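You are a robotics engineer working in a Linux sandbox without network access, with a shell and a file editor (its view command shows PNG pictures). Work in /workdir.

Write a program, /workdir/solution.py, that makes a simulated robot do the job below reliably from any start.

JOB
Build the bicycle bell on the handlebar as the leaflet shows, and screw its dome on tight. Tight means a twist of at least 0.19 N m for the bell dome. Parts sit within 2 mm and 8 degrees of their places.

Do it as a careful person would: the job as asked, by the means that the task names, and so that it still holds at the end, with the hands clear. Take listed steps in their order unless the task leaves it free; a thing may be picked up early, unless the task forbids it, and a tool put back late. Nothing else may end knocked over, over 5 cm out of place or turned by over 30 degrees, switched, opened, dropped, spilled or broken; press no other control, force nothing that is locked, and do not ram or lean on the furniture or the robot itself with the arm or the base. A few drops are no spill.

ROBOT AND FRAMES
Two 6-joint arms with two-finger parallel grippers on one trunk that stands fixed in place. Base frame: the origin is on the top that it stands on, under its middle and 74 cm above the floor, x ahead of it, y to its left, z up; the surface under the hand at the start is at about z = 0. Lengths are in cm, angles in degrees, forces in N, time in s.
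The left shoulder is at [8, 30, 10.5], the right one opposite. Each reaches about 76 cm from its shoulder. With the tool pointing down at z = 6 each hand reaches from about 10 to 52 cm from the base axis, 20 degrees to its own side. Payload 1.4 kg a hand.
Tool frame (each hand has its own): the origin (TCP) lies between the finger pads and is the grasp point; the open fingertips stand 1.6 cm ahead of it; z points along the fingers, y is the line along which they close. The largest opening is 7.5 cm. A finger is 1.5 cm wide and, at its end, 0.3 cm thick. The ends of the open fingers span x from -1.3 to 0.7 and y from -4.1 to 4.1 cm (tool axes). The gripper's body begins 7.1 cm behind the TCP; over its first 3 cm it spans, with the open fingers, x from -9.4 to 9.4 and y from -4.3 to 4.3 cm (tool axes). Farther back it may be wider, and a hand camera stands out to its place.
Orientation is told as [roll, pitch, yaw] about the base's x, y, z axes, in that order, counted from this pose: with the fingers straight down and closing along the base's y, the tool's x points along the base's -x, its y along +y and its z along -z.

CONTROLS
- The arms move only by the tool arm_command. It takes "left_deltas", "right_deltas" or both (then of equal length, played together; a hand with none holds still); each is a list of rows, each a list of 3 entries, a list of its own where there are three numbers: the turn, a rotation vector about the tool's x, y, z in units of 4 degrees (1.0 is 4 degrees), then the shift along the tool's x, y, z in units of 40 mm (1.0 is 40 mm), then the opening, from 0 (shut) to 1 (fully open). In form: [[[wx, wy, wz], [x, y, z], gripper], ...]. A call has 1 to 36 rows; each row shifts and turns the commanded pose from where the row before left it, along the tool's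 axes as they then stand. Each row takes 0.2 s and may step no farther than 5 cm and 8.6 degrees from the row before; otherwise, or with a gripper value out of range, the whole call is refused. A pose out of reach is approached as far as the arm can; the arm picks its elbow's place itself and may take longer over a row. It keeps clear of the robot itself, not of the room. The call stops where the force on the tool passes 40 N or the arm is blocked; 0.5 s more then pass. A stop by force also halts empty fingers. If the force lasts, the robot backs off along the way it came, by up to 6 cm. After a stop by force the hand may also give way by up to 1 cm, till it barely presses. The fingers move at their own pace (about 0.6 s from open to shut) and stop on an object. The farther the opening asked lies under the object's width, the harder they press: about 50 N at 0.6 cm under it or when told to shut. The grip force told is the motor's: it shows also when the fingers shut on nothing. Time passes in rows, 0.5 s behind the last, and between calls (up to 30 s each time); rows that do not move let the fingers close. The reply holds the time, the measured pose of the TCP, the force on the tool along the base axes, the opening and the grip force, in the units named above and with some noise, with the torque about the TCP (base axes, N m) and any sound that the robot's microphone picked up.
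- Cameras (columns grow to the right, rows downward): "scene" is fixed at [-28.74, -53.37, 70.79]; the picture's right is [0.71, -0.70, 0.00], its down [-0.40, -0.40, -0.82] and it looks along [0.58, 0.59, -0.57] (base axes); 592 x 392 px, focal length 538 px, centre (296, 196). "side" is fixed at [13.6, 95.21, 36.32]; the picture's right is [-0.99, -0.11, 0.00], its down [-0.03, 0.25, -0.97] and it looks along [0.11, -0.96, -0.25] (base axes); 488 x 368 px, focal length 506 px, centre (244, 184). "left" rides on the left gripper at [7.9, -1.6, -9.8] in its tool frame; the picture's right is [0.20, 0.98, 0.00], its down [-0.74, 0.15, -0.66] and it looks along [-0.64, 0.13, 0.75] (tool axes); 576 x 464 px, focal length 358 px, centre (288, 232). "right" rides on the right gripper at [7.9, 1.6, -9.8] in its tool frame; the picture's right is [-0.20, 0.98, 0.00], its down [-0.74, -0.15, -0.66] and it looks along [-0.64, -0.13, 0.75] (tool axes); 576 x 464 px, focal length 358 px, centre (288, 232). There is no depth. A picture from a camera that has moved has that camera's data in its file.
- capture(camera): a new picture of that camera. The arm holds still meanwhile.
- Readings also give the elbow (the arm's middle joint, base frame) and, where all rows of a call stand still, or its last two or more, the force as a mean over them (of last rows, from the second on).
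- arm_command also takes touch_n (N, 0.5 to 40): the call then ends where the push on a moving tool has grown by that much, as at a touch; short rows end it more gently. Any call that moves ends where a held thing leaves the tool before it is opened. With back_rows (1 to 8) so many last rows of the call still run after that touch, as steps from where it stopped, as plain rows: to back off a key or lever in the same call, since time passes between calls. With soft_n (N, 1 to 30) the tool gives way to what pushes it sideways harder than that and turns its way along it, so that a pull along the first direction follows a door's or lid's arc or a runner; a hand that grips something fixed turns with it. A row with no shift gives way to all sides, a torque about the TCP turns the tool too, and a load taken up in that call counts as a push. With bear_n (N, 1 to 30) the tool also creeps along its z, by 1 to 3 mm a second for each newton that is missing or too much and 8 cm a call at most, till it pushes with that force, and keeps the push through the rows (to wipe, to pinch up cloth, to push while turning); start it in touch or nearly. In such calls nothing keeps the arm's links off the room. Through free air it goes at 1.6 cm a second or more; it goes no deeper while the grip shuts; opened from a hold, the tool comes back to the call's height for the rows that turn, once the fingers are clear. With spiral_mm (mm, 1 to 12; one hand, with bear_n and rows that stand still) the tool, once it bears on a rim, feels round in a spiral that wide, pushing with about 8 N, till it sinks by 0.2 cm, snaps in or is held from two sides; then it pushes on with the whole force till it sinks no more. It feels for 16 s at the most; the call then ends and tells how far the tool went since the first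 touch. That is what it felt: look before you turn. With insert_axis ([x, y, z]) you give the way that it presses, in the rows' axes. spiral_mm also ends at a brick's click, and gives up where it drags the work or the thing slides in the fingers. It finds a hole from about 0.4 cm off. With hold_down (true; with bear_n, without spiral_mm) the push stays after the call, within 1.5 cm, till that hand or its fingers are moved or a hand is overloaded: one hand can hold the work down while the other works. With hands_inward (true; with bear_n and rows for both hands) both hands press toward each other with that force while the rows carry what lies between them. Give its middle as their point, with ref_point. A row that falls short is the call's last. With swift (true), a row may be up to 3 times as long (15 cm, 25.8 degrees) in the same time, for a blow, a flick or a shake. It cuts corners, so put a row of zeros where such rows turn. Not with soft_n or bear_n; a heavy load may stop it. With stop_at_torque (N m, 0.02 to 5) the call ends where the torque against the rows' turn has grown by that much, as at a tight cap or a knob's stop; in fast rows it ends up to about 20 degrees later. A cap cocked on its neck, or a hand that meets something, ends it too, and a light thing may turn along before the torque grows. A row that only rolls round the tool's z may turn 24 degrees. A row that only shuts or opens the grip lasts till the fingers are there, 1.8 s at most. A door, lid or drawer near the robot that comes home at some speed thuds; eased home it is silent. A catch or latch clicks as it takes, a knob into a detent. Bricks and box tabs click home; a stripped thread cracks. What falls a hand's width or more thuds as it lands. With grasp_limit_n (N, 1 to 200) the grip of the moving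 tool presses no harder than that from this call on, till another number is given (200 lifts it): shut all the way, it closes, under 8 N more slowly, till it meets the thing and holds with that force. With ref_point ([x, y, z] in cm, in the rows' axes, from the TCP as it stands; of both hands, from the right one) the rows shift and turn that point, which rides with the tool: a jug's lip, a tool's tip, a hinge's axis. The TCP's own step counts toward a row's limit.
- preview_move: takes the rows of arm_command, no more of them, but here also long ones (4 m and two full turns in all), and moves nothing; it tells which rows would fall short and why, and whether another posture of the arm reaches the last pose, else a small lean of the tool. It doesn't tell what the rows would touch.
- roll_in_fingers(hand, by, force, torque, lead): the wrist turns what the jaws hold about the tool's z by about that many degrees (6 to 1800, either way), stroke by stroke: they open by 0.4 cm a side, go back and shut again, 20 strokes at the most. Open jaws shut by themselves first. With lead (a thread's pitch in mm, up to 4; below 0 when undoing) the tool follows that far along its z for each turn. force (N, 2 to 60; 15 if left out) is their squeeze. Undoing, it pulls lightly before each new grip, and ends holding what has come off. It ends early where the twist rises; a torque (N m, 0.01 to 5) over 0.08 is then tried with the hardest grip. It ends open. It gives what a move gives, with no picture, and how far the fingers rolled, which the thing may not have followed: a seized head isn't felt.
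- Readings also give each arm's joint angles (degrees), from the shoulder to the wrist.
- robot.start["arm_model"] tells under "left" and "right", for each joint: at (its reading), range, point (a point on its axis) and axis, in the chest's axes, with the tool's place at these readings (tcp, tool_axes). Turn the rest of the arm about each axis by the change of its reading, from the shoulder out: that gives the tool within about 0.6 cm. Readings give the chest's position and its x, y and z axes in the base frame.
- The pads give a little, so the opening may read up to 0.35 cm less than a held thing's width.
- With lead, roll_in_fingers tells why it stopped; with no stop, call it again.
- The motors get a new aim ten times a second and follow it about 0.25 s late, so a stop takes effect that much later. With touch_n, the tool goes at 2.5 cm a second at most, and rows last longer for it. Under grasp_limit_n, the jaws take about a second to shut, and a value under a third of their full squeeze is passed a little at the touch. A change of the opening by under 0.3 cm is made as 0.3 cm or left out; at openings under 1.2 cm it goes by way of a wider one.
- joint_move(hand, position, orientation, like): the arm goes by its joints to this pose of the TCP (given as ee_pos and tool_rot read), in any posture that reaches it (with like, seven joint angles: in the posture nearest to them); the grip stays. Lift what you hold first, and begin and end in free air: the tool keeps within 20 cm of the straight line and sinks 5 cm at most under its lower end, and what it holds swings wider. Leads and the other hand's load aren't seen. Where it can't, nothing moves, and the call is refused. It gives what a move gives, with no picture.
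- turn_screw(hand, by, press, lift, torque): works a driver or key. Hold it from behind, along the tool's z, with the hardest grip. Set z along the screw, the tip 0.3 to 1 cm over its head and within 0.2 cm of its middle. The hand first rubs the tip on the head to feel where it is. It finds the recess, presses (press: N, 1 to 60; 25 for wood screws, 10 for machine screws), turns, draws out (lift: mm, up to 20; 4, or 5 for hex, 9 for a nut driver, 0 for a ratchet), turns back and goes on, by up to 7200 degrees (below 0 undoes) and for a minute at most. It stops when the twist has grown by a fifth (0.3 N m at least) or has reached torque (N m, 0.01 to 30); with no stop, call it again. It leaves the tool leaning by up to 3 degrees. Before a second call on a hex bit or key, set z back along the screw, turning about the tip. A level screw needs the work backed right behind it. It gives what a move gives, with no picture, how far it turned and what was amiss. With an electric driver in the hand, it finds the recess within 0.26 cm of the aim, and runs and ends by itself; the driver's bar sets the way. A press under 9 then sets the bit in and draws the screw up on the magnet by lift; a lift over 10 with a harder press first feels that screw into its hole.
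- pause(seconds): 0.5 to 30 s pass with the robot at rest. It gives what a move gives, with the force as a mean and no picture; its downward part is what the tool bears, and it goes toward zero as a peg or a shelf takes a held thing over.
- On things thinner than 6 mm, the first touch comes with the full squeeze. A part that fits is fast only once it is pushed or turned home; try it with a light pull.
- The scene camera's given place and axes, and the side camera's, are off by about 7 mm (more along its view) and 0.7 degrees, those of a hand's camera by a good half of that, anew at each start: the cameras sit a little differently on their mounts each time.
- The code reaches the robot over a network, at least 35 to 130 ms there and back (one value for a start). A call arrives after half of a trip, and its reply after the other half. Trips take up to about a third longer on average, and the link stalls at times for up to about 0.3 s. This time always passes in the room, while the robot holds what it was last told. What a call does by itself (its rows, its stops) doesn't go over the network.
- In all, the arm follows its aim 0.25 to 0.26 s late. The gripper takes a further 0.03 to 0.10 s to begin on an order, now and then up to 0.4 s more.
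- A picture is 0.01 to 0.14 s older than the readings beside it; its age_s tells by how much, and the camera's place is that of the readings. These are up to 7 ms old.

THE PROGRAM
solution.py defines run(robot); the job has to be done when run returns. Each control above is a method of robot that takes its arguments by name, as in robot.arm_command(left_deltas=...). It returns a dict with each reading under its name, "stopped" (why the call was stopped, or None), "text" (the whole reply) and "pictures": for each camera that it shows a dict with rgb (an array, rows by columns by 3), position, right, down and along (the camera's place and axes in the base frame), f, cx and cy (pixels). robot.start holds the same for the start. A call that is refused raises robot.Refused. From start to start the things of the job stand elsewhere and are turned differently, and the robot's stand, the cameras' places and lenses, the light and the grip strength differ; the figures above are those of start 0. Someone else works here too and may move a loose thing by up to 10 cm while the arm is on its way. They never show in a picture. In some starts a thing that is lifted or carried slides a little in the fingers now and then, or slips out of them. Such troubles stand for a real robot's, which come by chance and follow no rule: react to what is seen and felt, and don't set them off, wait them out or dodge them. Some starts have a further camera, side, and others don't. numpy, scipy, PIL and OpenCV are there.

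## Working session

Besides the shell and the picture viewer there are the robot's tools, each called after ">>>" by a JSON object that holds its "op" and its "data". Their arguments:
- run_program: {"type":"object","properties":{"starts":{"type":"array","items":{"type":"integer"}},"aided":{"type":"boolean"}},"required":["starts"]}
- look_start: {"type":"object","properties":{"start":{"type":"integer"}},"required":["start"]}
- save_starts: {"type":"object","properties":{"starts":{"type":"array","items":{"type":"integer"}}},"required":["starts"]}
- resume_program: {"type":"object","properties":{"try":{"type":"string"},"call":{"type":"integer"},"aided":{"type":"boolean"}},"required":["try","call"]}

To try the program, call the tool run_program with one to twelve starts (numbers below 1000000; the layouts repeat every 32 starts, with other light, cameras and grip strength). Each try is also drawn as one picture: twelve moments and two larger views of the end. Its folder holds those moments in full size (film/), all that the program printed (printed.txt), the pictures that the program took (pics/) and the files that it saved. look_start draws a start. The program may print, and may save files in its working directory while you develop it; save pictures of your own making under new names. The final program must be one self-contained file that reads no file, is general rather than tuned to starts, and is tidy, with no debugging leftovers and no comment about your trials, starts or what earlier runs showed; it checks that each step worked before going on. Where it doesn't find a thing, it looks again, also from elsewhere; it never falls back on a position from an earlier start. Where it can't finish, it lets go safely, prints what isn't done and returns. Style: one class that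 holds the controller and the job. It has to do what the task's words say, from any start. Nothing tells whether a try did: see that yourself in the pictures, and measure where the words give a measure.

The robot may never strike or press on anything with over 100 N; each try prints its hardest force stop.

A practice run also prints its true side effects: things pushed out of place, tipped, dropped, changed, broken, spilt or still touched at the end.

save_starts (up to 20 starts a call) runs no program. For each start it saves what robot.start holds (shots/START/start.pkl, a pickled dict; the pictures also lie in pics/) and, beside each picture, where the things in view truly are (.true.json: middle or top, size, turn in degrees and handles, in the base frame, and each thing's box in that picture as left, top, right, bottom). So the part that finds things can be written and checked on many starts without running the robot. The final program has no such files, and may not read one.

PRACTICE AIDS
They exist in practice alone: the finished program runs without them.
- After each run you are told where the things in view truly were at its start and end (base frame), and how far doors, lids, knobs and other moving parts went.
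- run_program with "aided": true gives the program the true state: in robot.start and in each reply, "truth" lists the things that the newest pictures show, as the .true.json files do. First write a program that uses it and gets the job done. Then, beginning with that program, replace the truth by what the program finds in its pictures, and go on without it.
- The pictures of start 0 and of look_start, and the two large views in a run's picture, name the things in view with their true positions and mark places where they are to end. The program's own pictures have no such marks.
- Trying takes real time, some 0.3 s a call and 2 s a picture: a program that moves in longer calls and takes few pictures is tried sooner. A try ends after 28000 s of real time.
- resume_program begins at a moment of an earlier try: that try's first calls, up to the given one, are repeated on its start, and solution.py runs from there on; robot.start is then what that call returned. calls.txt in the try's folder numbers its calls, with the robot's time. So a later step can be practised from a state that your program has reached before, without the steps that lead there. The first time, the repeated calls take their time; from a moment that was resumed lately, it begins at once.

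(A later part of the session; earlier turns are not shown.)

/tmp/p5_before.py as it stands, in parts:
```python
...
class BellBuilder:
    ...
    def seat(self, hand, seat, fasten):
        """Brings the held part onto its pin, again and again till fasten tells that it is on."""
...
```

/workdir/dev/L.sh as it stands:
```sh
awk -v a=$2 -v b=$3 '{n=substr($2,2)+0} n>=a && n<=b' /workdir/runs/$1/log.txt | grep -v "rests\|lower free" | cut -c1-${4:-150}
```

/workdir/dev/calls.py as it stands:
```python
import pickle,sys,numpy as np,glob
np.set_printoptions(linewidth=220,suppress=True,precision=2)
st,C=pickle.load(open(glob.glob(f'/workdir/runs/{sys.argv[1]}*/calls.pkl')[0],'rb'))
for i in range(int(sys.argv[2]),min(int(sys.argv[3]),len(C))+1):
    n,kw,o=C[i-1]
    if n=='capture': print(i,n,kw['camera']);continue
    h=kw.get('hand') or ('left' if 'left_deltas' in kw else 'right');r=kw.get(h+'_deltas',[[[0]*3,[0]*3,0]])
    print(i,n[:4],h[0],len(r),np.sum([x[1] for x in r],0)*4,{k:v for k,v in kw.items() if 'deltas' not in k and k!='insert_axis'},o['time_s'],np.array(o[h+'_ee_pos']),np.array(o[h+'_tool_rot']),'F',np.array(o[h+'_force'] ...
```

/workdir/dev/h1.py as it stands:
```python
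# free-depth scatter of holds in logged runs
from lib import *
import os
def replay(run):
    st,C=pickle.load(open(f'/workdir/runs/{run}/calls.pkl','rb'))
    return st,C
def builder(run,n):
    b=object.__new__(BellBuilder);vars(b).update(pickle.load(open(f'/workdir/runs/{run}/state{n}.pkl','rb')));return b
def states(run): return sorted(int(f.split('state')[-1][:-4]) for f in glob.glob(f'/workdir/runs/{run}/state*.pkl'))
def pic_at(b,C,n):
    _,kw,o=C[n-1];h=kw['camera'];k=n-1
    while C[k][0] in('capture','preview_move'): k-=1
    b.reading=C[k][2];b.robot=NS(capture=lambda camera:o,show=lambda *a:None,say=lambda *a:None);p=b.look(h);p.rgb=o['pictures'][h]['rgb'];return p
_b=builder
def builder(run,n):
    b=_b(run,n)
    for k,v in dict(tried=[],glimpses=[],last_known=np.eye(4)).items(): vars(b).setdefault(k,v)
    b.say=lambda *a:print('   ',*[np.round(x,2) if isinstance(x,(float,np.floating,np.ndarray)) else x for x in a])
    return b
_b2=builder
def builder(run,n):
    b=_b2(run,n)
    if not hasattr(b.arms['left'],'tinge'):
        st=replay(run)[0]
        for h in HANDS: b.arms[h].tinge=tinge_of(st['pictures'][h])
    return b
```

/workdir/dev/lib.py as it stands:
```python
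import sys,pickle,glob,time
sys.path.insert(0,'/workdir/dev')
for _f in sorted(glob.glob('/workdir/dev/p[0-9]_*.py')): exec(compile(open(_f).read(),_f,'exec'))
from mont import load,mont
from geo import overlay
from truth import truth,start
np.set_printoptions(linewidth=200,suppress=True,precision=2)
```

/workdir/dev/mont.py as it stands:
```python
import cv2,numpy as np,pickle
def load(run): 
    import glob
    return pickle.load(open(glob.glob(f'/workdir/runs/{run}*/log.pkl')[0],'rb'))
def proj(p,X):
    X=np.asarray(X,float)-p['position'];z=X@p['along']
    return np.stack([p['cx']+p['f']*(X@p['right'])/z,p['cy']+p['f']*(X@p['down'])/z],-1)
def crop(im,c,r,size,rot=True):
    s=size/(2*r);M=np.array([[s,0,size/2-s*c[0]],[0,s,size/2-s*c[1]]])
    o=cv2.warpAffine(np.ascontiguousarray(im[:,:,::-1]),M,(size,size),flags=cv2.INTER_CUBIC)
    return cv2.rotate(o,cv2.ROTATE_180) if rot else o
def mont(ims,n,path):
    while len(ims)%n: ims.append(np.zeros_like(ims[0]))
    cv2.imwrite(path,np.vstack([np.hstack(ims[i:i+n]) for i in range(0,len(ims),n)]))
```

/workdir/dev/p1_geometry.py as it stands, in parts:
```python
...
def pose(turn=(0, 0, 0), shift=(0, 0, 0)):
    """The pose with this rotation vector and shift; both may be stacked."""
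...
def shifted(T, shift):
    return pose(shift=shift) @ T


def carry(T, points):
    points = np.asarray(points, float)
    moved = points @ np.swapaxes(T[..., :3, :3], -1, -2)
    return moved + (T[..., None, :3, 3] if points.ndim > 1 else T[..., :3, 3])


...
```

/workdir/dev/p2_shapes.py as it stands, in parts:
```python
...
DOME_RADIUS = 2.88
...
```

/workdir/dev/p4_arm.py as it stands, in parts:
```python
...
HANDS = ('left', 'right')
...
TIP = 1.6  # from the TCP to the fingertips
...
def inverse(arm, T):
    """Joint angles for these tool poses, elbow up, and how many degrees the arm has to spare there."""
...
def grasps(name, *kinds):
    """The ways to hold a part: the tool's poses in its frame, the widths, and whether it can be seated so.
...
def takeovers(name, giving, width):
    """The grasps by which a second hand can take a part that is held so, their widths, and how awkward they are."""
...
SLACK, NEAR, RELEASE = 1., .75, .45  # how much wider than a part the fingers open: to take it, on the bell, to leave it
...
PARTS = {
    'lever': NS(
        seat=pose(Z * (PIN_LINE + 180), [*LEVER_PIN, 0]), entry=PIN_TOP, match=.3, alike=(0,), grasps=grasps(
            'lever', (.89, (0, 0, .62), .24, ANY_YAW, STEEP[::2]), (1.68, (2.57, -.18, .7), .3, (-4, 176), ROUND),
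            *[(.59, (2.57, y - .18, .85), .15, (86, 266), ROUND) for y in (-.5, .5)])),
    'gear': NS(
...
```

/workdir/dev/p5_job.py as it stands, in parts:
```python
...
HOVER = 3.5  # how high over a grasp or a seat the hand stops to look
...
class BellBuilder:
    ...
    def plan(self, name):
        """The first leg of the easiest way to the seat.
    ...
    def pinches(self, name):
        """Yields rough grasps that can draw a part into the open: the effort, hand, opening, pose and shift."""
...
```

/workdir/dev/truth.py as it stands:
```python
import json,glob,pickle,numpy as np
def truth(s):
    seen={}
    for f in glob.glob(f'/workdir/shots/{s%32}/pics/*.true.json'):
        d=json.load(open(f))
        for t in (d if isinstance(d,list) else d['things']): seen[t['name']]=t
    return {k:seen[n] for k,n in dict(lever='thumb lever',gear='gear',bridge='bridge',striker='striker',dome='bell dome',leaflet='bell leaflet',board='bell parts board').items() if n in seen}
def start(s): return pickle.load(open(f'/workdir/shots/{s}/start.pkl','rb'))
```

View /tmp/a.png

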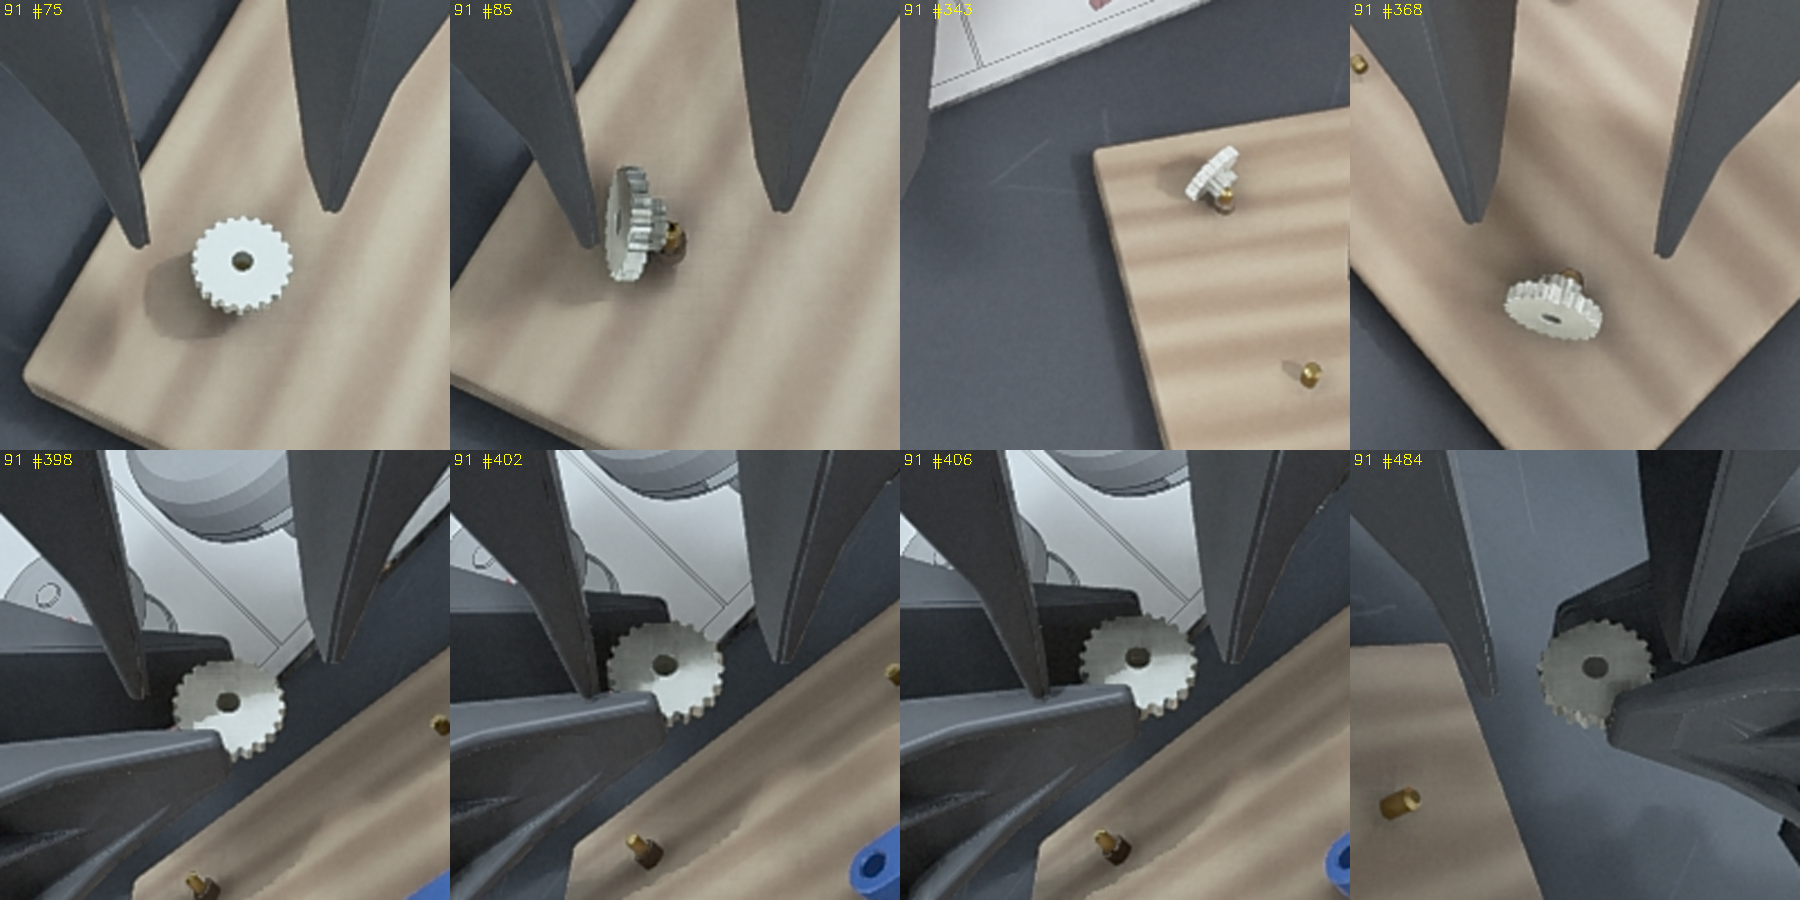

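```bash
cd /workdir/dev; sh L.sh 040_start291 73 90 200 | grep -v rests; python calls.py 040_start291 74 86 | cut -c1-200; python calls.py 040_start291 396 408 | cut -c1-200; python - <<'EOF'
import pickle
st,C=pickle.load(open('/workdir/runs/040_start291/calls.pkl','rb'))
last=None
for i,(n,kw,o) in enumerate(C[:345]):
    for t in o.get('truth') or []:
        if t['name']=='gear':
            v=[round(x,1) for x in t['centre']]
            if v!=last: print(i+1,n,v,t.get('tilt'));last=v
EOF
```

```text
 137.6 #73 anchor bell 0.67 0.61 [-0.    0.02  0.14 -0.06  0.07  0.01]
 137.6 #73 inspect lever 0.75 0.89 [ 1.93 -4.95 -0.08  0.03  0.    0.09]
 137.6 #73 == advance gear
 137.6 #73 plan gear right stop 1 total 0.99 efforts 0.35 0.63 pick [  4.22   7.24 -60.3   35.13  10.7    3.48] put [ -6.27   6.29  89.65  29.83 -14.82   9.18] w 1.86
 144.1 #75 anchor board 0.96 0.81 [ 0.02 -0.01 -0.23  0.09 -0.51  0.23]
 144.1 #75 hover gear [ 0.6   0.6   1.04 -1.25  0.43  0.02 -0.   -0.04] 1.0 [ 0.07 -0.12 -0.09  0.18 -0.12  0.01]
 152.2 #82 lower bears [-0.17  0.17 -0.05  0.   -0.03 -0.08] 0.87 3.7
 153.0 #83 touch [ 0.    0.   -0.63] -0.08 drift [-0.02  0.01  0.23 -0.06  0.38 -0.23]
 154.5 #85 close gear [0.38 0.38] 0.89 [-0.03 -0.01  0.14  0.57  0.16 -0.  ]
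 154.5 #85 true TRUE dz 0.10 free -0.71 tilt 75
 159.2 #90 grip 1.08 5.1
 159.2 #90 TROUBLE the fingers missed the gear
74 arm_ r 13 [20.   18.52  8.05] {} 144.1 [35.99 11.05  7.35] [  1.4   9.8 -61.2] F [-0.8 -1.4  0.1] T [0.   0.01 0.05] 2.8 0.1 
75 capture right
76 arm_ r 6 [-0.89 -0.33  3.18] {} 147.2 [35.73 10.31  3.81] [ -0.1  10.  -62.4] F [1.7 2.5 0.3] T [-0.03 -0.01  0.03] 2.8 0.8 
77 arm_ r 1 [0.07 0.13 0.25] {} 148.0 [35.6  10.41  3.76] [ -0.1   9.9 -62.2] F [-0.2 -0.4  0.1] T [-0.02  0.    0.  ] 2.8 0.1 
78 arm_ r 1 [-0.04  0.15  0.24] {} 148.8 [35.76 10.68  3.69] [  0.5  10.1 -62.1] F [ 1.3  1.4 -0.4] T [-0.01  0.01  0.01] 2.8 0.1 
79 arm_ r 1 [-0.07 -0.01  0.23] {} 149.7 [35.87 10.64  3.52] [  0.7  10.2 -61.8] F [0.3 0.1 1. ] T [ 0.    0.01 -0.01] 2.8 0.1 
80 arm_ r 1 [-0.04 -0.02  0.24] {} 150.5 [35.88 10.68  3.46] [  0.8  10.2 -61.7] F [ 0.9  0.2 -0.1] T [-0.03  0.02  0.  ] 2.8 0.0 
81 arm_ r 1 [-0.06 -0.03  0.24] {} 151.3 [35.87 10.7   3.36] [  0.8  10.2 -61.8] F [ 0.2 -0.4  2.6] T [-0.08  0.07  0.01] 2.8 0.1 
82 arm_ r 1 [-0.07 -0.03  0.24] {} 152.2 [35.89 10.68  3.37] [  0.8  10.2 -61.8] F [ 1.1 -0.6  3.7] T [-0.04  0.    0.01] 2.8 0.3 
83 arm_ r 1 [ 0.12 -0.01 -0.67] {} 153.0 [35.84 10.69  3.42] [  0.8  10.2 -61.7] F [0.7 0.6 0.3] T [-0.01  0.02 -0.01] 2.8 0.0 
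84 arm_ r 4 [ 0.19  0.03 -1.85] {} 154.5 [35.86 10.56  5.04] [  0.1  10.2 -62. ] F [-0.8 -0.2 -0.8] T [ 0.01 -0.03 -0.04] 2.8 0.0 
85 capture right
86 arm_ r 1 [-0.17  0.63  0.44] {} 155.6 [36.38 10.66  4.78] [  0.3  10.3 -62. ] F [-2.7 -2.1 -0.6] T [ 0.03 -0.03 -0.01] 2.8 0.0 
396 arm_ r 3 [-0.75 -1.01  1.08] {} 872.7 [29.33  3.52  9.49] [ 44.7 -27.8 -16.1] F [-0.7  0.4  0.3] T [-0.02  0.03 -0.01] 2.83 0.1 
397 arm_ r 1 [-0.04 -0.03  0.14] {} 873.5 [29.53  3.63  9.51] [ 45.2 -27.6 -16.5] F [-0.2 -0.5  0. ] T [-0.03  0.   -0.05] 2.83 0.1 
398 capture right
399 arm_ r 3 [ 0.16 -0.05  1.61] {} 875.3 [30.15  4.3   8.37] [ 45.6 -26.8 -16. ] F [-2.5 -1.4  1.8] T [-0.05 -0.02  0.  ] 2.83 0.2 
400 arm_ r 1 [-0.01  0.23  0.19] {} 876.1 [30.1   4.51  8.28] [ 44.8 -26.6 -15.6] F [-1.6 -3.2  2.5] T [0.   0.03 0.02] 2.83 0.0 
401 arm_ r 1 [-0.14  0.12  0.03] {} 877.0 [30.19  4.5   8.28] [ 45.1 -26.7 -15.8] F [-1.3 -1.6  2.1] T [-0.06  0.04  0.04] 2.83 0.2 
402 capture right
403 arm_ r 1 [0 0 0] {'grasp_limit_n': 200} 878.1 [30.2   4.77  8.56] [ 45.7 -26.7 -16.1] F [-1.3 -0.5  0.9] T [-0.04 -0.01  0.  ] 1.01 0.0 
404 arm_ r 1 [0 0 0] {} 879.2 [30.18  4.77  8.55] [ 45.6 -26.7 -16.1] F [-0.2 -0.4  0.1] T [-0.04  0.06  0.  ] 2.83 0.1 
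405 arm_ r 1 [-0.02 -0.26  0.31] {} 880.0 [30.29  4.74  8.38] [ 45.7 -26.7 -16.2] F [-1.6 -0.7  1.5] T [-0.01  0.04  0.07] 2.83 0.1 
406 capture right
407 arm_ r 1 [0 0 0] {'grasp_limit_n': 200} 881.2 [30.36  5.2   8.76] [ 47.1 -26.9 -16.7] F [-2.3 -0.8  1.9] T [0.03 0.02 0.04] 1.01 0.2 
408 arm_ r 1 [0 0 0] {} 882.2 [30.4   4.99  8.51] [ 46.6 -27.3 -16.8] F [-1.2  0.   1.7] T [-0.01  0.    0.04] 2.83 0.1 
1 arm_command [36.0, 10.5, 2.0] 0
76 arm_command [36.4, 10.6, 2.1] 73
81 arm_command [36.5, 10.6, 2.1] 75
90 arm_command [36.4, 10.6, 2.1] 75
91 arm_command [36.5, 10.6, 2.1] 76
```

```bash
cd /workdir/dev; python - <<'EOF'
import glob,re
for f in sorted(glob.glob('/workdir/runs/0[34]*/log.txt')):
    if int(f.split('/')[3][:3])<33: continue
    L=open(f).read().split('\n');part=''
    for i,l in enumerate(L):
        if ' plan ' in l: part=l.split()[3]
        if ' meeting ' in l:
            out=next((m for m in L[i+1:i+40] if 'TROUBLE' in m or 'release' in m),'')
            grips=[m.split()[3] for m in L[i+1:i+14] if ' grip ' in m]
            print(f.split('/')[3],part,l.split()[1:5],l.split()[-1],grips,out[13:70] if 'TROUBLE' in out else 'ok')
EOF
python - <<'EOF'
import glob,re,numpy as np
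rows=[]
for f in sorted(glob.glob('/workdir/runs/0[34]*/log.txt')):
    if int(f.split('/')[3][:3])<35: continue
    L=open(f).read().split('\n')
    for i,l in enumerate(L):
        if ' close ' in l:
            v=[float(x) for x in re.findall(r'-?\d+\.\d*',l.split(' close ')[1])]
            out=next((m for m in L[i+1:i+8] if 'TROUBLE' in m or ' off ' in m),'')
            rows.append((l.split()[3],max(v[:2]),np.hypot(v[6],v[7]),'TROUBLE' in out,f.split('/')[3],l.split()[1],out[13:70]))
for p in ('lever','gear','bridge','striker','dome'):
    ok=np.array([r[1:3] for r in rows if r[0]==p and not r[3]]);print(p,len(ok),'match pct',np.percentile(ok[:,0],[0,2,10,50]).round(2),'shift',np.percentile(ok[:,1],[50,90,98,100]).round(2))
    for r in rows:
        if r[0]==p and r[3]: print('   ',r[1],round(r[2],2),*r[4:])
EOF
```

```text
033_start73 lever ['#51', 'meeting', '2.1', '0.65'] 0.89 ['0.72'] ok
033_start73 striker ['#310', 'meeting', '3.57', '0.33'] 4.29 ['4.12'] ok
033_start80 lever ['#50', 'meeting', '1.77', '0.38'] 0.89 ['0.72'] ok
033_start83 striker ['#264', 'meeting', '3.83', '0.48'] 4.29 ['4.12'] ROUBLE the striker has slipped out of the fingers
033_start83 striker ['#334', 'meeting', '4.12', '0.37'] 4.29 [] ROUBLE the striker has slipped out of the fingers
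033_start83 striker ['#376', 'meeting', '3.56', '0.4'] 4.29 ['4.12'] ok
033_start84 striker ['#330', 'meeting', '4.61', '0.63'] 1.25 ['1.12'] ok
034_start110 gear ['#178', 'meeting', '3.9', '0.53'] 1.86 ['1.74'] ok
034_start80 lever ['#50', 'meeting', '2.07', '0.65'] 0.89 ['0.72'] ok
034_start83 striker ['#261', 'meeting', '3.88', '0.44'] 4.29 ['4.12'] ROUBLE the striker has slipped out of the fingers
034_start84 striker ['#213', 'meeting', '5.43', '4.25'] 1.25 ['1.51', '1.54'] ROUBLE the other hand missed the striker
034_start84 striker ['#269', 'meeting', '2.83', '1.25'] 1.25 ['1.15'] ok
035_start211 striker ['#248', 'meeting', '3.57', '0.33'] 4.29 ['4.14'] ok
036_start110 striker ['#376', 'meeting', '3.89', '0.33'] 4.29 ['4.12'] ROUBLE the striker has slipped out of the fingers
036_start118 dome ['#413', 'meeting', '3.53', '0.27'] 5.76 ['5.66'] ROUBLE the dome has turned too far in the fingers
036_start123 lever ['#73', 'meeting', '2.79', '0.5'] 0.89 ['0.72'] ok
036_start123 striker ['#265', 'meeting', '3.82', '0.47'] 1.25 ['1.16'] ROUBLE test drop
036_start123 striker ['#336', 'meeting', '3.65', '0.37'] 4.29 ['4.12'] ROUBLE the striker is no longer where it was
037_start256 striker ['#204', 'meeting', '3.6', '0.4'] 4.29 ['4.12'] ok
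037_start265 lever ['#49', 'meeting', '1.95', '0.52'] 0.89 ['0.72'] ok
037_start272 lever ['#50', 'meeting', '2.03', '0.56'] 0.89 ['0.71'] ok
037_start276 striker ['#385', 'meeting', '4.07', '0.46'] 1.25 [] ROUBLE the striker has slipped out of the fingers
037_start279 lever ['#58', 'meeting', '2.18', '0.56'] 0.89 ['0.75'] ok
040_start291 gear ['#388', 'meeting', '4.56', '2.94'] 1.86 ['1.01', '1.01'] ROUBLE the other hand missed the gear
040_start291 gear ['#472', 'meeting', '3.89', '2.27'] 1.86 ['0.88', '0.98'] ROUBLE the other hand missed the gear
040_start291 gear ['#549', 'meeting', '5.7', '4.11'] 1.86 ['0.98', '0.94'] ROUBLE the other hand missed the gear
040_start291 gear ['#612', 'meeting', '4.43', '2.66'] 1.86 ['1.85'] ok
040_start294 striker ['#468', 'meeting', '3.47', '0.37'] 4.29 ['4.11'] ok
040_start297 lever ['#50', 'meeting', '2.09', '0.52'] 0.89 ['0.71'] ok
lever 43 match pct [0.41 0.51 0.58 0.68] shift [0.17 0.27 0.59 0.6 ]
    0.7 0.04 036_start129 #66 OUBLE a finger has come down on something by the lever
gear 47 match pct [0.55 0.57 0.61 0.71] shift [0.1  0.22 0.31 0.39]
    0.38 0.59 040_start291 #85 OUBLE the fingers missed the gear
    0.39 1.2 040_start301 #165 ROUBLE the fingers missed the gear
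bridge 49 match pct [0.66 0.67 0.77 0.85] shift [0.11 0.19 0.25 0.33]
    0.01 0.23 037_start263 #170 ROUBLE the bridge is not between the fingers
    0.18 0.14 037_start276 #205 ROUBLE the bridge is not between the fingers
    0.78 0.07 039_start263 #525 ROUBLE the fingers missed the bridge
    0.89 0.08 039_start263 #550 ROUBLE a finger has come down on something by the bridge
    0.8 0.17 039_start263 #562 ROUBLE a finger has come down on something by the bridge
    0.84 0.1 039_start263 #575 ROUBLE a finger has come down on something by the bridge
    0.82 0.25 039_start263 #706 ROUBLE the fingers missed the bridge
striker 62 match pct [0.4  0.41 0.48 0.64] shift [0.1  0.21 0.34 0.39]
    0.23 0.46 037_start263 #370 ROUBLE the striker is not between the fingers
    0.82 0.15 037_start263 #395 ROUBLE the hand does not get to the striker
    0.01 0.26 037_start264 #198 ROUBLE the striker is not between the fingers
    0.85 0.03 037_start265 #244 ROUBLE the hand does not get to the striker
    0.79 0.2 037_start265 #268 ROUBLE a finger has come down on something by the striker
    0.85 0.07 037_start265 #312 ROUBLE a finger has come down on something by the striker
    0.76 0.05 037_start265 #355 ROUBLE a finger has come down on something by the striker
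    0.77 0.09 037_start265 #392 ROUBLE a finger has come down on something by the striker
    0.0 0.69 037_start271 #241 ROUBLE the striker is not between the fingers
dome 41 match pct [0.35 0.37 0.47 0.63] shift [0.11 0.19 0.32 0.39]
    0.63 0.05 036_start140 #475 ROUBLE a finger has come down on something by the dome
    0.47 0.11 037_start279 #323 ROUBLE a finger has come down on something by the dome
```

```bash
cd /workdir/dev; cat > g21.py <<'EOF'
from lib import *
for name in ('gear','bridge'):
  G=PARTS[name].grasps
  for T,w in zip(G.tools,G.widths):
    t=takeovers(name,T,w)[2]
    tilt=np.degrees(np.arctan2(T[0,2] if abs(T[1,2])<1e-6 else T[1,2],-T[2,2]))
    if round(tilt)%20==0 and abs(tilt)>30: print(name,w,round(tilt),carry(T,Z*TIP).round(2),np.sort(t)[:5].mean().round(2),end=' | ')
  print()
EOF
./py g21.py | fold -w 220
```

```text
gear 1.86 180 [-0.06  0.    0.82] 0.44 | gear 1.86 160 [0.01 0.   0.83] 0.92 | gear 1.86 140 [0.08 0.   0.81] 2.02 | gear 1.86 120 [0.14 0.   0.77] 3.93 | gear 1.86 100 [0.19 0.   0.71] 4.6 | gear 1.86 80 [0.21 0.   0.64
] 9.7 | gear 1.86 60 [0.2  0.   0.57] 3335.67 | gear 1.86 40 [0.17 0.   0.51] 826739.28 | gear 1.86 -40 [-0.08  0.    0.43] 648044.94 | gear 1.86 -60 [-0.14  0.    0.47] 2344.59 | gear 1.86 -80 [-0.19  0.    0.53] 5.92 |
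 gear 1.86 -100 [-0.21  0.    0.6 ] 1.66 | gear 1.86 -120 [-0.2   0.    0.67] 0.8 | gear 1.86 -140 [-0.17  0.    0.73] 0.4 | gear 1.86 -160 [-0.12  0.    0.79] 0.25 | gear 0.78 180 [-0.06  0.    0.35] 0.29 | 
bridge 3.52 180 [-0.   -0.06  0.36] 0.31 | bridge 3.52 160 [-0.   -0.01  0.37] 0.3 | bridge 3.52 140 [0.   0.05 0.36] 0.32 | bridge 3.52 120 [0.   0.1  0.34] 0.75 | bridge 3.52 100 [0.   0.14 0.3 ] 1.68 | bridge 3.52 80 
[0.   0.16 0.24] 7.95 | bridge 3.52 60 [0.   0.16 0.19] 12544.98 | bridge 3.52 40 [0.   0.14 0.13] 992517.58 | bridge 3.52 -40 [-0.   -0.05  0.06] 992517.58 | bridge 3.52 -60 [-0.   -0.1   0.08] 12544.98 | bridge 3.52 -8
0 [-0.   -0.14  0.12] 0.65 | bridge 3.52 -100 [-0.   -0.16  0.18] 0.33 | bridge 3.52 -120 [-0.   -0.16  0.23] 0.28 | bridge 3.52 -140 [-0.   -0.14  0.29] 0.27 | bridge 3.52 -160 [-0.   -0.11  0.33] 0.27 | bridge 0.92 180
 [1.04 0.   0.36] 0.25 | bridge 0.92 160 [1.09 0.   0.37] 0.27 | bridge 0.92 140 [1.15 0.   0.36] 2.63 | bridge 0.92 120 [1.2  0.   0.34] 4.98 | bridge 0.92 100 [1.24 0.   0.3 ] 6.15 | bridge 0.92 80 [1.26 0.   0.24] 23.
41 | bridge 0.92 60 [1.26 0.   0.19] 288089.36 | bridge 0.92 40 [1.24 0.   0.13] 908262.91 | bridge 0.92 -40 [1.05 0.   0.06] 898685.63 | bridge 0.92 -60 [1.   0.   0.08] 432.93 | bridge 0.92 -80 [0.96 0.   0.12] 3.45 | 
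bridge 0.92 -100 [0.94 0.   0.18] 0.29 | bridge 0.92 -120 [0.94 0.   0.23] 0.28 | bridge 0.92 -140 [0.96 0.   0.29] 0.25 | bridge 0.92 -160 [0.99 0.   0.33] 0.27 | bridge 0.92 180 [ 1.16 -0.    0.36] 0.42 | bridge 0.92 -
160 [ 1.11 -0.    0.37] 0.32 | bridge 0.92 -140 [1.05 0.   0.36] 0.25 | bridge 0.92 -120 [1.   0.   0.34] 0.28 | bridge 0.92 -100 [0.96 0.   0.3 ] 0.28 | bridge 0.92 -80 [0.94 0.   0.24] 3.73 | bridge 0.92 -60 [0.94 0.  
 0.19] 511.14 | bridge 0.92 -40 [0.96 0.   0.13] 898685.63 | bridge 0.92 40 [ 1.15 -0.    0.06] 594475.26 | bridge 0.92 60 [ 1.2  -0.    0.08] 122833.04 | bridge 0.92 80 [ 1.24 -0.    0.12] 18.19 | bridge 0.92 100 [ 1.26
 -0.    0.18] 2.25 | bridge 0.92 120 [ 1.26 -0.    0.23] 0.25 | bridge 0.92 140 [ 1.24 -0.    0.29] 0.25 | bridge 0.92 160 [ 1.21 -0.    0.33] 0.29 | 
```

```bash
cd /workdir/dev; sh L.sh 040_start293 255 300 170 | grep -v "rests\|true" | head -40; python calls.py 040_start293 270 283 | cut -c1-170; echo; sh L.sh 040_start294 118 150 170 | grep -v "rests\|true" | head -40;  python calls.py 040_start294 134 141 | cut -c1-170
```

```text
 371.4 #255 anchor bell 0.0 0.0 [0. 0. 0. 0. 0. 0.]
 371.4 #255 hover dome [ 0.46  0.46  0.46  0.24 -0.73  0.01  0.02 -0.04] 1.0 [ 1.62  0.12  1.24  0.17 -0.12 -0.3 ]
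 377.3 #260 lower bears [-0.15  0.25  0.13 -0.11 -0.04 -0.2 ] 0.23 3.6
 378.1 #261 touch [ 0.    0.   -0.39] -0.2 drift [0.   0.   0.   0.   0.   0.29]
 379.5 #263 close dome [0.45 0.51] 1.0 [-0.48  0.38  1.81 -0.13 -0.09 -0.01]
 384.6 #269 grip 5.63 45.1
 384.6 #269 off [-0.   -0.09 -0.   -0.06  0.   -0.04]
 394.2 #273 anchor bell 0.35 0.58 [ 0.02 -0.01 -0.02  0.05  0.08 -0.15]
 394.2 #273 hold dome [0.19 0.23] [-0.01  0.04 -0.   -0.17 -0.05 -0.  ] TRUE dz -1.11 free 0.08 tilt 1
 394.2 #273 line up 3.3 [ 0.24  0.01 -0.22  0.18 -0.08 -0.28]
 398.4 #276 TROUBLE the right hand is caught on something
 407.4 #279 hold dome [0.36 0.47] [ 1.19 -6.27  0.54  0.19  0.06  0.8 ] TRUE dz -0.28 free 0.05 tilt 1
 410.8 #282 lower bears [ 0.37 -0.4  -0.21  0.09  0.18 -0.56] 0.32 4.6
 411.6 #283 TROUBLE the dome has slipped out of the fingers
 414.1 #286 anchor bell 0.34 0.29 [ 0.54  0.55 -0.23 -0.07 -0.19 -0.01]
 414.1 #286 inspect bridge 0.73 0.42 [-0.67  1.11 -1.84  0.    0.01  0.08]
 414.1 #286 spotted dome 0.33 1.0 [-0.51  2.72 -1.7  14.68 -5.92 -0.03]
 414.1 #286 == check striker
 414.1 #287 anchor bell 0.35 0.34 [ 0.14  0.18  0.09  0.03 -0.01 -0.03]
 414.1 #287 inspect striker 0.64 0.43 [-2.31 -1.63  1.59 -0.    0.01 -0.04]
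 414.1 #287 == check bridge
 414.1 #288 anchor bell 0.36 0.34 [ 0.    0.03  0.03  0.   -0.01 -0.02]
 414.1 #288 inspect bridge 0.75 0.43 [-1.15  0.71 -1.8   0.    0.01  0.08]
 414.1 #288 == check lever
 414.1 #289 anchor bell 0.36 0.34 [-0.02  0.07 -0.02 -0.    0.    0.01]
 414.1 #289 inspect lever 0.56 0.57 [ 2.32 -4.52  1.36  0.01  0.01 -0.04]
 414.1 #289 == advance dome
 414.1 #289 plan dome right stop 1 total 0.3 efforts 0.09 0.21 pick [  0.     0.   103.3   14.66  -5.86   2.  ] put [  0.     0.   136.02  24.28 -10.84  10.1 ] w 5.76
 424.0 #291 hover dome [ 0.3   0.29  1.05 -0.15  1.12 -0.    0.01  0.02] 1.0 [ 1.8   1.02  0.6  -0.09  0.16  0.08]
 430.6 #297 lower bears [-0.37  0.07 -0.02 -0.01 -0.13 -0.2 ] 0.17 3.6
 431.4 #298 touch [ 0.    0.   -0.41] -0.2 drift [ 0.    0.    0.    0.    0.   -0.07]
 432.8 #300 close dome [0.57 0.61] 1.0 [-0.71  0.33 -1.27 -0.03 -0.17 -0.01]
270 arm_ r 5 [-0.11  0.   -3.52] {} 386.1 [ 20.89 -33.01   5.33] [-0.7 -1.9 46.6] F [ 0.   0.1 -2.3] T [ 0.01 -0.05  0.01] 5.63 45.5 
271 arm_ r 29 [-21.71 -11.41  -7.24] {} 393.2 [ 24.91 -10.53  13.79] [ -1.8  -0.7 163. ] F [ 1.1  0.2 -0.2] T [ 0.    0.06 -0.03] 5.37 44.8 
272 arm_ r 2 [ 0.07 -0.12  0.92] {} 394.2 [ 25.03 -10.34  13.  ] [ -2.3  -0.5 163.3] F [-0.6  0.1 -0.4] T [0.   0.02 0.  ] 5.37 44.3 
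273 capture right
274 arm_ r 4 [0.23 0.08 1.71] {} 396.8 [ 25.2  -10.42  11.36] [ -2.6  -0.4 163.1] F [-0.6  0.7  2.6] T [-0.13  0.    0.01] 5.37 33.4 
275 arm_ r 1 [ 0.03 -0.01  0.23] {} 397.6 [ 25.21 -10.43  11.35] [ -2.6  -0.4 163.1] F [-1.   0.7  4.7] T [-0.05  0.06 -0.04] 5.38 33.7 
276 arm_ r 1 [ 0.01 -0.02  0.22] {} 398.4 [ 25.19 -10.43  11.34] [ -2.6  -0.4 163.1] F [-1.7  1.2  5.9] T [-0.3   0.16 -0.03] 5.38 33.9 
277 arm_ r 6 [-0.05 -0.11 -3.5 ] {} 400.2 [ 25.39 -10.34  14.16] [ -3.1  -0.5 163.1] F [-0.2  0.1 -1.4] T [ 0.02  0.01 -0.01] 5.37 33.0 
278 arm_ r 32 [-5.51 10.97  8.68] {} 407.4 [14.87 -4.58  6.26] [ 2.5 -1.  28.1] F [0.3 0.8 0.4] T [0.   0.01 0.01] 5.37 33.7 
279 capture right
280 arm_ r 3 [-0.69 -0.37  2.48] {} 409.3 [15.4  -4.8   3.63] [ 3.4  5.9 28.6] F [-0.9 -0.7 -0.2] T [ 0.   -0.01  0.  ] 5.36 32.4 
281 arm_ r 1 [-0.17  0.09  0.21] {} 410.1 [15.46 -4.68  3.57] [ 3.5  5.7 29. ] F [-0.8 -2.   1.8] T [ 0.03 -0.02 -0.01] 5.34 32.2 
282 arm_ r 1 [-0.11  0.05  0.21] {} 410.8 [15.46 -4.67  3.51] [ 3.4  5.8 29. ] F [-1.  -1.4  4.6] T [-0.13 -0.08  0.  ] 5.33 31.6 
283 arm_ r 1 [ 0.03  0.01 -0.22] {} 411.6 [15.39 -4.7   3.97] [ 3.3  6.2 29. ] F [-0.2  0.2  4.8] T [-0.15 -0.07  0.  ] 5.02 14.1 

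 182.8 #118 anchor bell 0.42 0.67 [ 0.33  0.26  0.01  0.03  0.06 -0.06]
 182.8 #118 hold gear [0.68 0.7 ] [-0.02  0.37 -0.17 -0.   -0.    0.  ] TRUE dz 0.02 free -0.08 tilt 2
 182.8 #118 line up 1.68 [ 0.9   0.42 -0.08  0.05  0.05 -0.09]
 186.6 #123 anchor bell 0.45 0.65 [ 0.19  0.14  0.26 -0.08  0.11 -0.03]
 186.6 #123 hold gear [0.68 0.71] [-0.02  0.39 -0.14 -0.    0.    0.  ] TRUE dz 0.04 free -0.05 tilt 2
 186.6 #123 line up 1.68 [ 0.54  0.55  0.04 -0.06  0.11 -0.05]
 188.0 #125 anchor bell 0.43 0.66 [ 0.35  0.1  -0.    0.01  0.07 -0.03]
 188.0 #125 hold gear [0.61 0.66] [-0.04  0.37 -0.14  0.01 -0.    0.  ] TRUE dz 0.03 free -0.16 tilt 3
 188.0 #125 line up 1.68 [ 1.03  0.54 -0.18 -0.02  0.06 -0.01]
 196.6 #135 lower bears [ 0.12  0.17 -0.14 -0.01 -0.04 -0.03] 0.54 4.0
 197.4 #137 anchor bell 0.46 0.71 [-0.41 -0.23  0.06 -0.03 -0.03  0.08]
 197.4 #137 hold gear [0.48 0.51] [-0.   -0.06 -0.04 -0.01  0.   -0.  ] TRUE dz 0.10 free 0.24 tilt 3
 197.4 #137 home? [-0.17 -0.01 -0.02  0.   -0.03 -0.02]
 203.7 #138 release 0.9 [-0.04 -0.07 -0.09 -0.09 -0.09]
 205.4 #139 TROUBLE the right hand has run into something
 212.8 #142 anchor bell 0.45 0.86 [-0.94 -0.05  0.01  0.08 -0.02 -0.02]
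 212.8 #142 inspect gear 0.23 0.94 [-1.55 -1.74  0.11 -0.01  0.01  0.62]
 212.8 #142 astray gear 0.58 0.97 [ -1.53  46.26 140.92   1.09  -0.14   0.8 ]
 212.8 #142 == take_off gear
 212.8 #142 plan gear left stop 2 total 8.57 efforts 6.87 0.18 pick [-25.23  11.51  42.21  32.46 -15.27   9.25] put [ -6.54  -8.53 -74.8   17.45   0.68   2.01] w 1.86
 232.5 #145 anchor bell 0.53 0.86 [-0.06 -0.03  0.38 -0.12 -0.18  0.17]
 232.5 #145 hover gear [  0.2    0.31 -18.76  13.97   3.63  -0.58  -0.04  -0.15] 0.69 [-19.91  12.44  -6.21  -0.12  -0.47  -0.16]
 232.5 #145 plan gear left stop 2 total 8.36 efforts 6.37 0.46 pick [ -42.94  -24.41 -107.63   32.78  -15.55    9.16] put [-4.19 15.63 29.8  17.85  0.7   1.84] w 1.86
 243.4 #147 anchor bell 0.35 0.47 [-0.01  0.01  0.87 -0.15 -0.03  0.3 ]
 243.4 #147 hover gear [  0.15   0.2   45.96 -18.01 -11.51   0.12   2.     0.44] 0.87 [-0.05  0.03  0.74  0.71  0.34 -0.09]
 243.4 #147 TROUBLE the gear is no longer where it was
 246.9 #150 anchor bell 0.11 0.43 [ 0.97 -1.23 -1.38 -0.1  -0.76 -0.36]
134 arm_ r 1 [-0.03 -0.01  0.22] {} 195.8 [ 30.37 -15.71   8.97] [  2.2  11.9 115.3] F [0.  0.3 3.7] T [-0.01  0.08 -0.01] 1.73 40.6 
135 arm_ r 1 [-0.04 -0.    0.22] {} 196.6 [ 30.34 -15.66   8.96] [  2.2  11.9 115.4] F [-0.9  0.3  4. ] T [-0.02  0.03  0.05] 1.73 40.4 
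136 arm_ r 1 [ 0.13  0.   -0.42] {} 197.4 [ 30.29 -15.7    9.03] [  2.2  12.1 115.3] F [-0.7 -1.4  0.7] T [-0.03  0.01  0.  ] 1.73 40.7 
137 capture right
138 arm_ r 1 [0 0 0] {} 203.7 [ 30.03 -16.     9.04] [  3.1  12.1 115.6] F [-0.4  0.4  1.4] T [-0.13  0.19  0.02] 2.79 0.0 
139 arm_ r 6 [ 0.2   0.15 -3.47] {} 205.4 [ 29.92 -15.93   9.39] [  6.6  12.9 115.7] F [  4.1  -6.5 -18.5] T [-0.4   0.24 -0.12] 2.82 0.0 
140 arm_ r 1 [0 0 0] {} 211.0 [ 29.91 -15.94   9.4 ] [  6.6  12.8 115.7] F [  3.3  -4.5 -16.9] T [-0.48  0.3  -0.15] 2.86 0.0 
141 arm_ r 6 [ 0.21  0.2  -3.46] {} 212.8 [ 30.29 -14.11  15.48] [  0.8  10.4 115.4] F [-1.2 -0.9  1.8] T [ 0.18 -0.04  0.07] 3.43 0.1 
```

```bash
cd /workdir/dev; sh L.sh 040_start292 318 400 170 | grep -v "rests\|true\|anchor" | head -50; cat > g22.py <<'EOF'
from lib import *
import resource,time,sys
b=object.__new__(BellBuilder);vars(b).update(pickle.load(open('/workdir/runs/040_start301/state380.pkl','rb')))
b.say=lambda *a:print('   ',*[np.round(x,2) if isinstance(x,(float,np.floating,np.ndarray)) else x for x in a])
rss=lambda:resource.getrusage(0).ru_maxrss//1024
print(rss());t=time.time();leg=b.plan('dome');print(rss(),time.time()-t)
t=time.time();p=min(b.pinches('dome'),key=lambda w:w[0],default=None);print(rss(),time.time()-t,p and p[0])
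EOF
./py g22.py
```

```text
 417.8 #320 hold dome [0.55 0.63] [-0.68  1.66 -2.75  0.05  0.01 -0.03] TRUE dz -0.05 free 0.06 tilt 1
 417.8 #320 line up 1.7 [ 1.01  1.51 -2.91 -0.01 -0.04  0.02]
 420.1 #322 hold dome [0.58 0.6 ] [ 0.01  0.09 -0.    0.   -0.   -0.01] TRUE dz -0.06 free 0.06 tilt 3
 420.1 #322 line up 1.7 [-0.22  0.46 -0.15 -0.    0.04  0.04]
 425.4 #327 lower bears [-0.26  0.14  0.12 -0.05 -0.   -0.17] 0.42 4.0
 429.6 #330 start [-0.05 -0.01 -0.16] [-0.4, 1.1, 8.6] [-0.08, 0.16, 0.06]
 439.1 #341 TROUBLE the thread of the dome has not taken
 447.0 #344 hold dome [0.64 0.66] [ 0.02  0.06 -0.    0.02 -0.01 -0.  ] TRUE dz -0.15 free 0.05 tilt 2
 453.3 #350 lower bears [-0.37  0.06  0.11 -0.04  0.01 -0.19] 0.53 4.5
 455.2 #352 release 0.9 [0.3 0.3 0.3 0.3 0.3]
 457.1 #353 == check striker
 457.1 #354 inspect striker 0.0 0.0 [  0.   0. -80.   0.   0.   0.]
 464.3 #356 inspect striker 0.77 0.95 [ 0.25  0.28 -0.75 -0.01 -0.02  0.09]
 464.3 #356 == check bridge
 464.3 #357 inspect bridge 0.85 0.56 [-0.53 -0.16 -0.56  0.    0.    0.02]
 464.3 #357 == check lever
 464.3 #358 inspect lever 0.84 0.48 [ 2.71 -3.16  6.2   0.   -0.   -0.05]
 464.3 #358 grasp seated lever right 0.23 1.68
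 483.6 #370 grip 1.6 47.9
 483.6 #370 off [ 0.   -0.16 -0.    0.04 -0.   -0.03]
 485.9 #372 release 0.9 [0.3 0.3 0.3 0.3 0.3]
 487.7 #374 inspect lever 0.73 0.64 [ 2.48 -4.37 -0.92 -0.   -0.01  0.13]
 487.7 #374 == check striker
 487.7 #375 inspect striker 0.75 0.79 [-0.18 -3.65 -1.81 -0.01  0.02  0.08]
 487.7 #375 == check bridge
 487.7 #376 inspect bridge 0.83 0.66 [-0.24  0.49 -0.14  0.01 -0.    0.13]
 487.7 #376 == advance dome
 487.7 #376 plan dome right stop 1 total 0.54 efforts 0.1 0.44 pick [ -0.    -0.   164.99  17.43  -0.98   1.99] put [  0.     0.   151.41  30.46  -5.68  10.1 ] w 5.76
 504.5 #378 hover dome [ 0.34  0.35 -0.16  3.47 -6.09 -0.1   0.01 -0.11] 1.0 [-0.22  1.39  3.77 -0.11 -0.17 -0.15]
 511.6 #384 lower bears [-0.03 -0.06  0.01  0.03  0.   -0.24] 0.48 5.9
 512.4 #385 touch [ 0.    0.   -0.39] -0.24 drift [0.   0.   0.   0.   0.   0.15]
 513.9 #387 close dome [0.44 0.47] 1.0 [-0.92 -0.93  0.28 -0.02 -0.04  0.01]
 519.7 #393 grip 5.64 58.7
 519.7 #393 off [ 0.   -0.19 -0.   -0.1  -0.    0.03]
 527.4 #397 hold dome [0.66 0.69] [ 0.    0.27  0.    0.12  0.01 -0.01] TRUE dz -0.06 free 0.07 tilt 1
 527.4 #397 line up 3.3 [ 0.26  1.39 -0.08 -0.11  0.02 -0.08]
137
    plan dome left stop 4 total 3.69 efforts 1.37 1.02 pick [-7.5  19.05 42.55  6.86  7.08  2.  ] put [-20.91  12.07 118.57  29.25  39.93   1.7 ] w 5.76
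324 2.302001714706421
324 15.529863595962524 1.3167595485250199
```

```bash
cd /workdir/dev; cat > g23.py <<'EOF'
from h1 import *
for run in ('040_start309','040_start301','040_start289','040_start298','040_start290'):
    b=builder(run,states(run)[-1]);b.reading=b.reading
    for hand in HANDS:
        arm,dome=b.arms[hand],PARTS['dome']
        tools=b.places['bell']@pose(np.outer(range(360,-360,-7),Z))@dome.seat@dome.grasps.tools[0]
        room=b.room(hand,tools,2*DOME_RADIUS+NEAR,*PARTS)>0
        out=[]
        for h in (1.2,2.5,HOVER):
            spare=np.minimum(inverse(arm,tools)[1],inverse(arm,shifted(tools,Z*h))[1])
            free=(spare>4)&room
            out.append(len(max(np.split(tools,np.flatnonzero(~free)),key=len)[1:]))
        print(run,b.places['bell'][:2,3].round(1),hand,out)
EOF
./py g23.py
```

```text
040_start309 [30.  -0.6] left [34, 11, 7]
040_start309 [30.  -0.6] right [16, 9, 5]
040_start301 [30.7  9.5] left [34, 34, 34]
040_start301 [30.7  9.5] right [0, 0, 0]
040_start289 [24.5 -0.7] left [35, 35, 14]
040_start289 [24.5 -0.7] right [35, 35, 35]
040_start298 [20.8 -6.1] left [9, 4, 0]
040_start298 [20.8 -6.1] right [35, 35, 35]
040_start290 [30.2 -6.3] left [1, 0, 0]
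040_start290 [30.2 -6.3] right [35, 35, 35]
```

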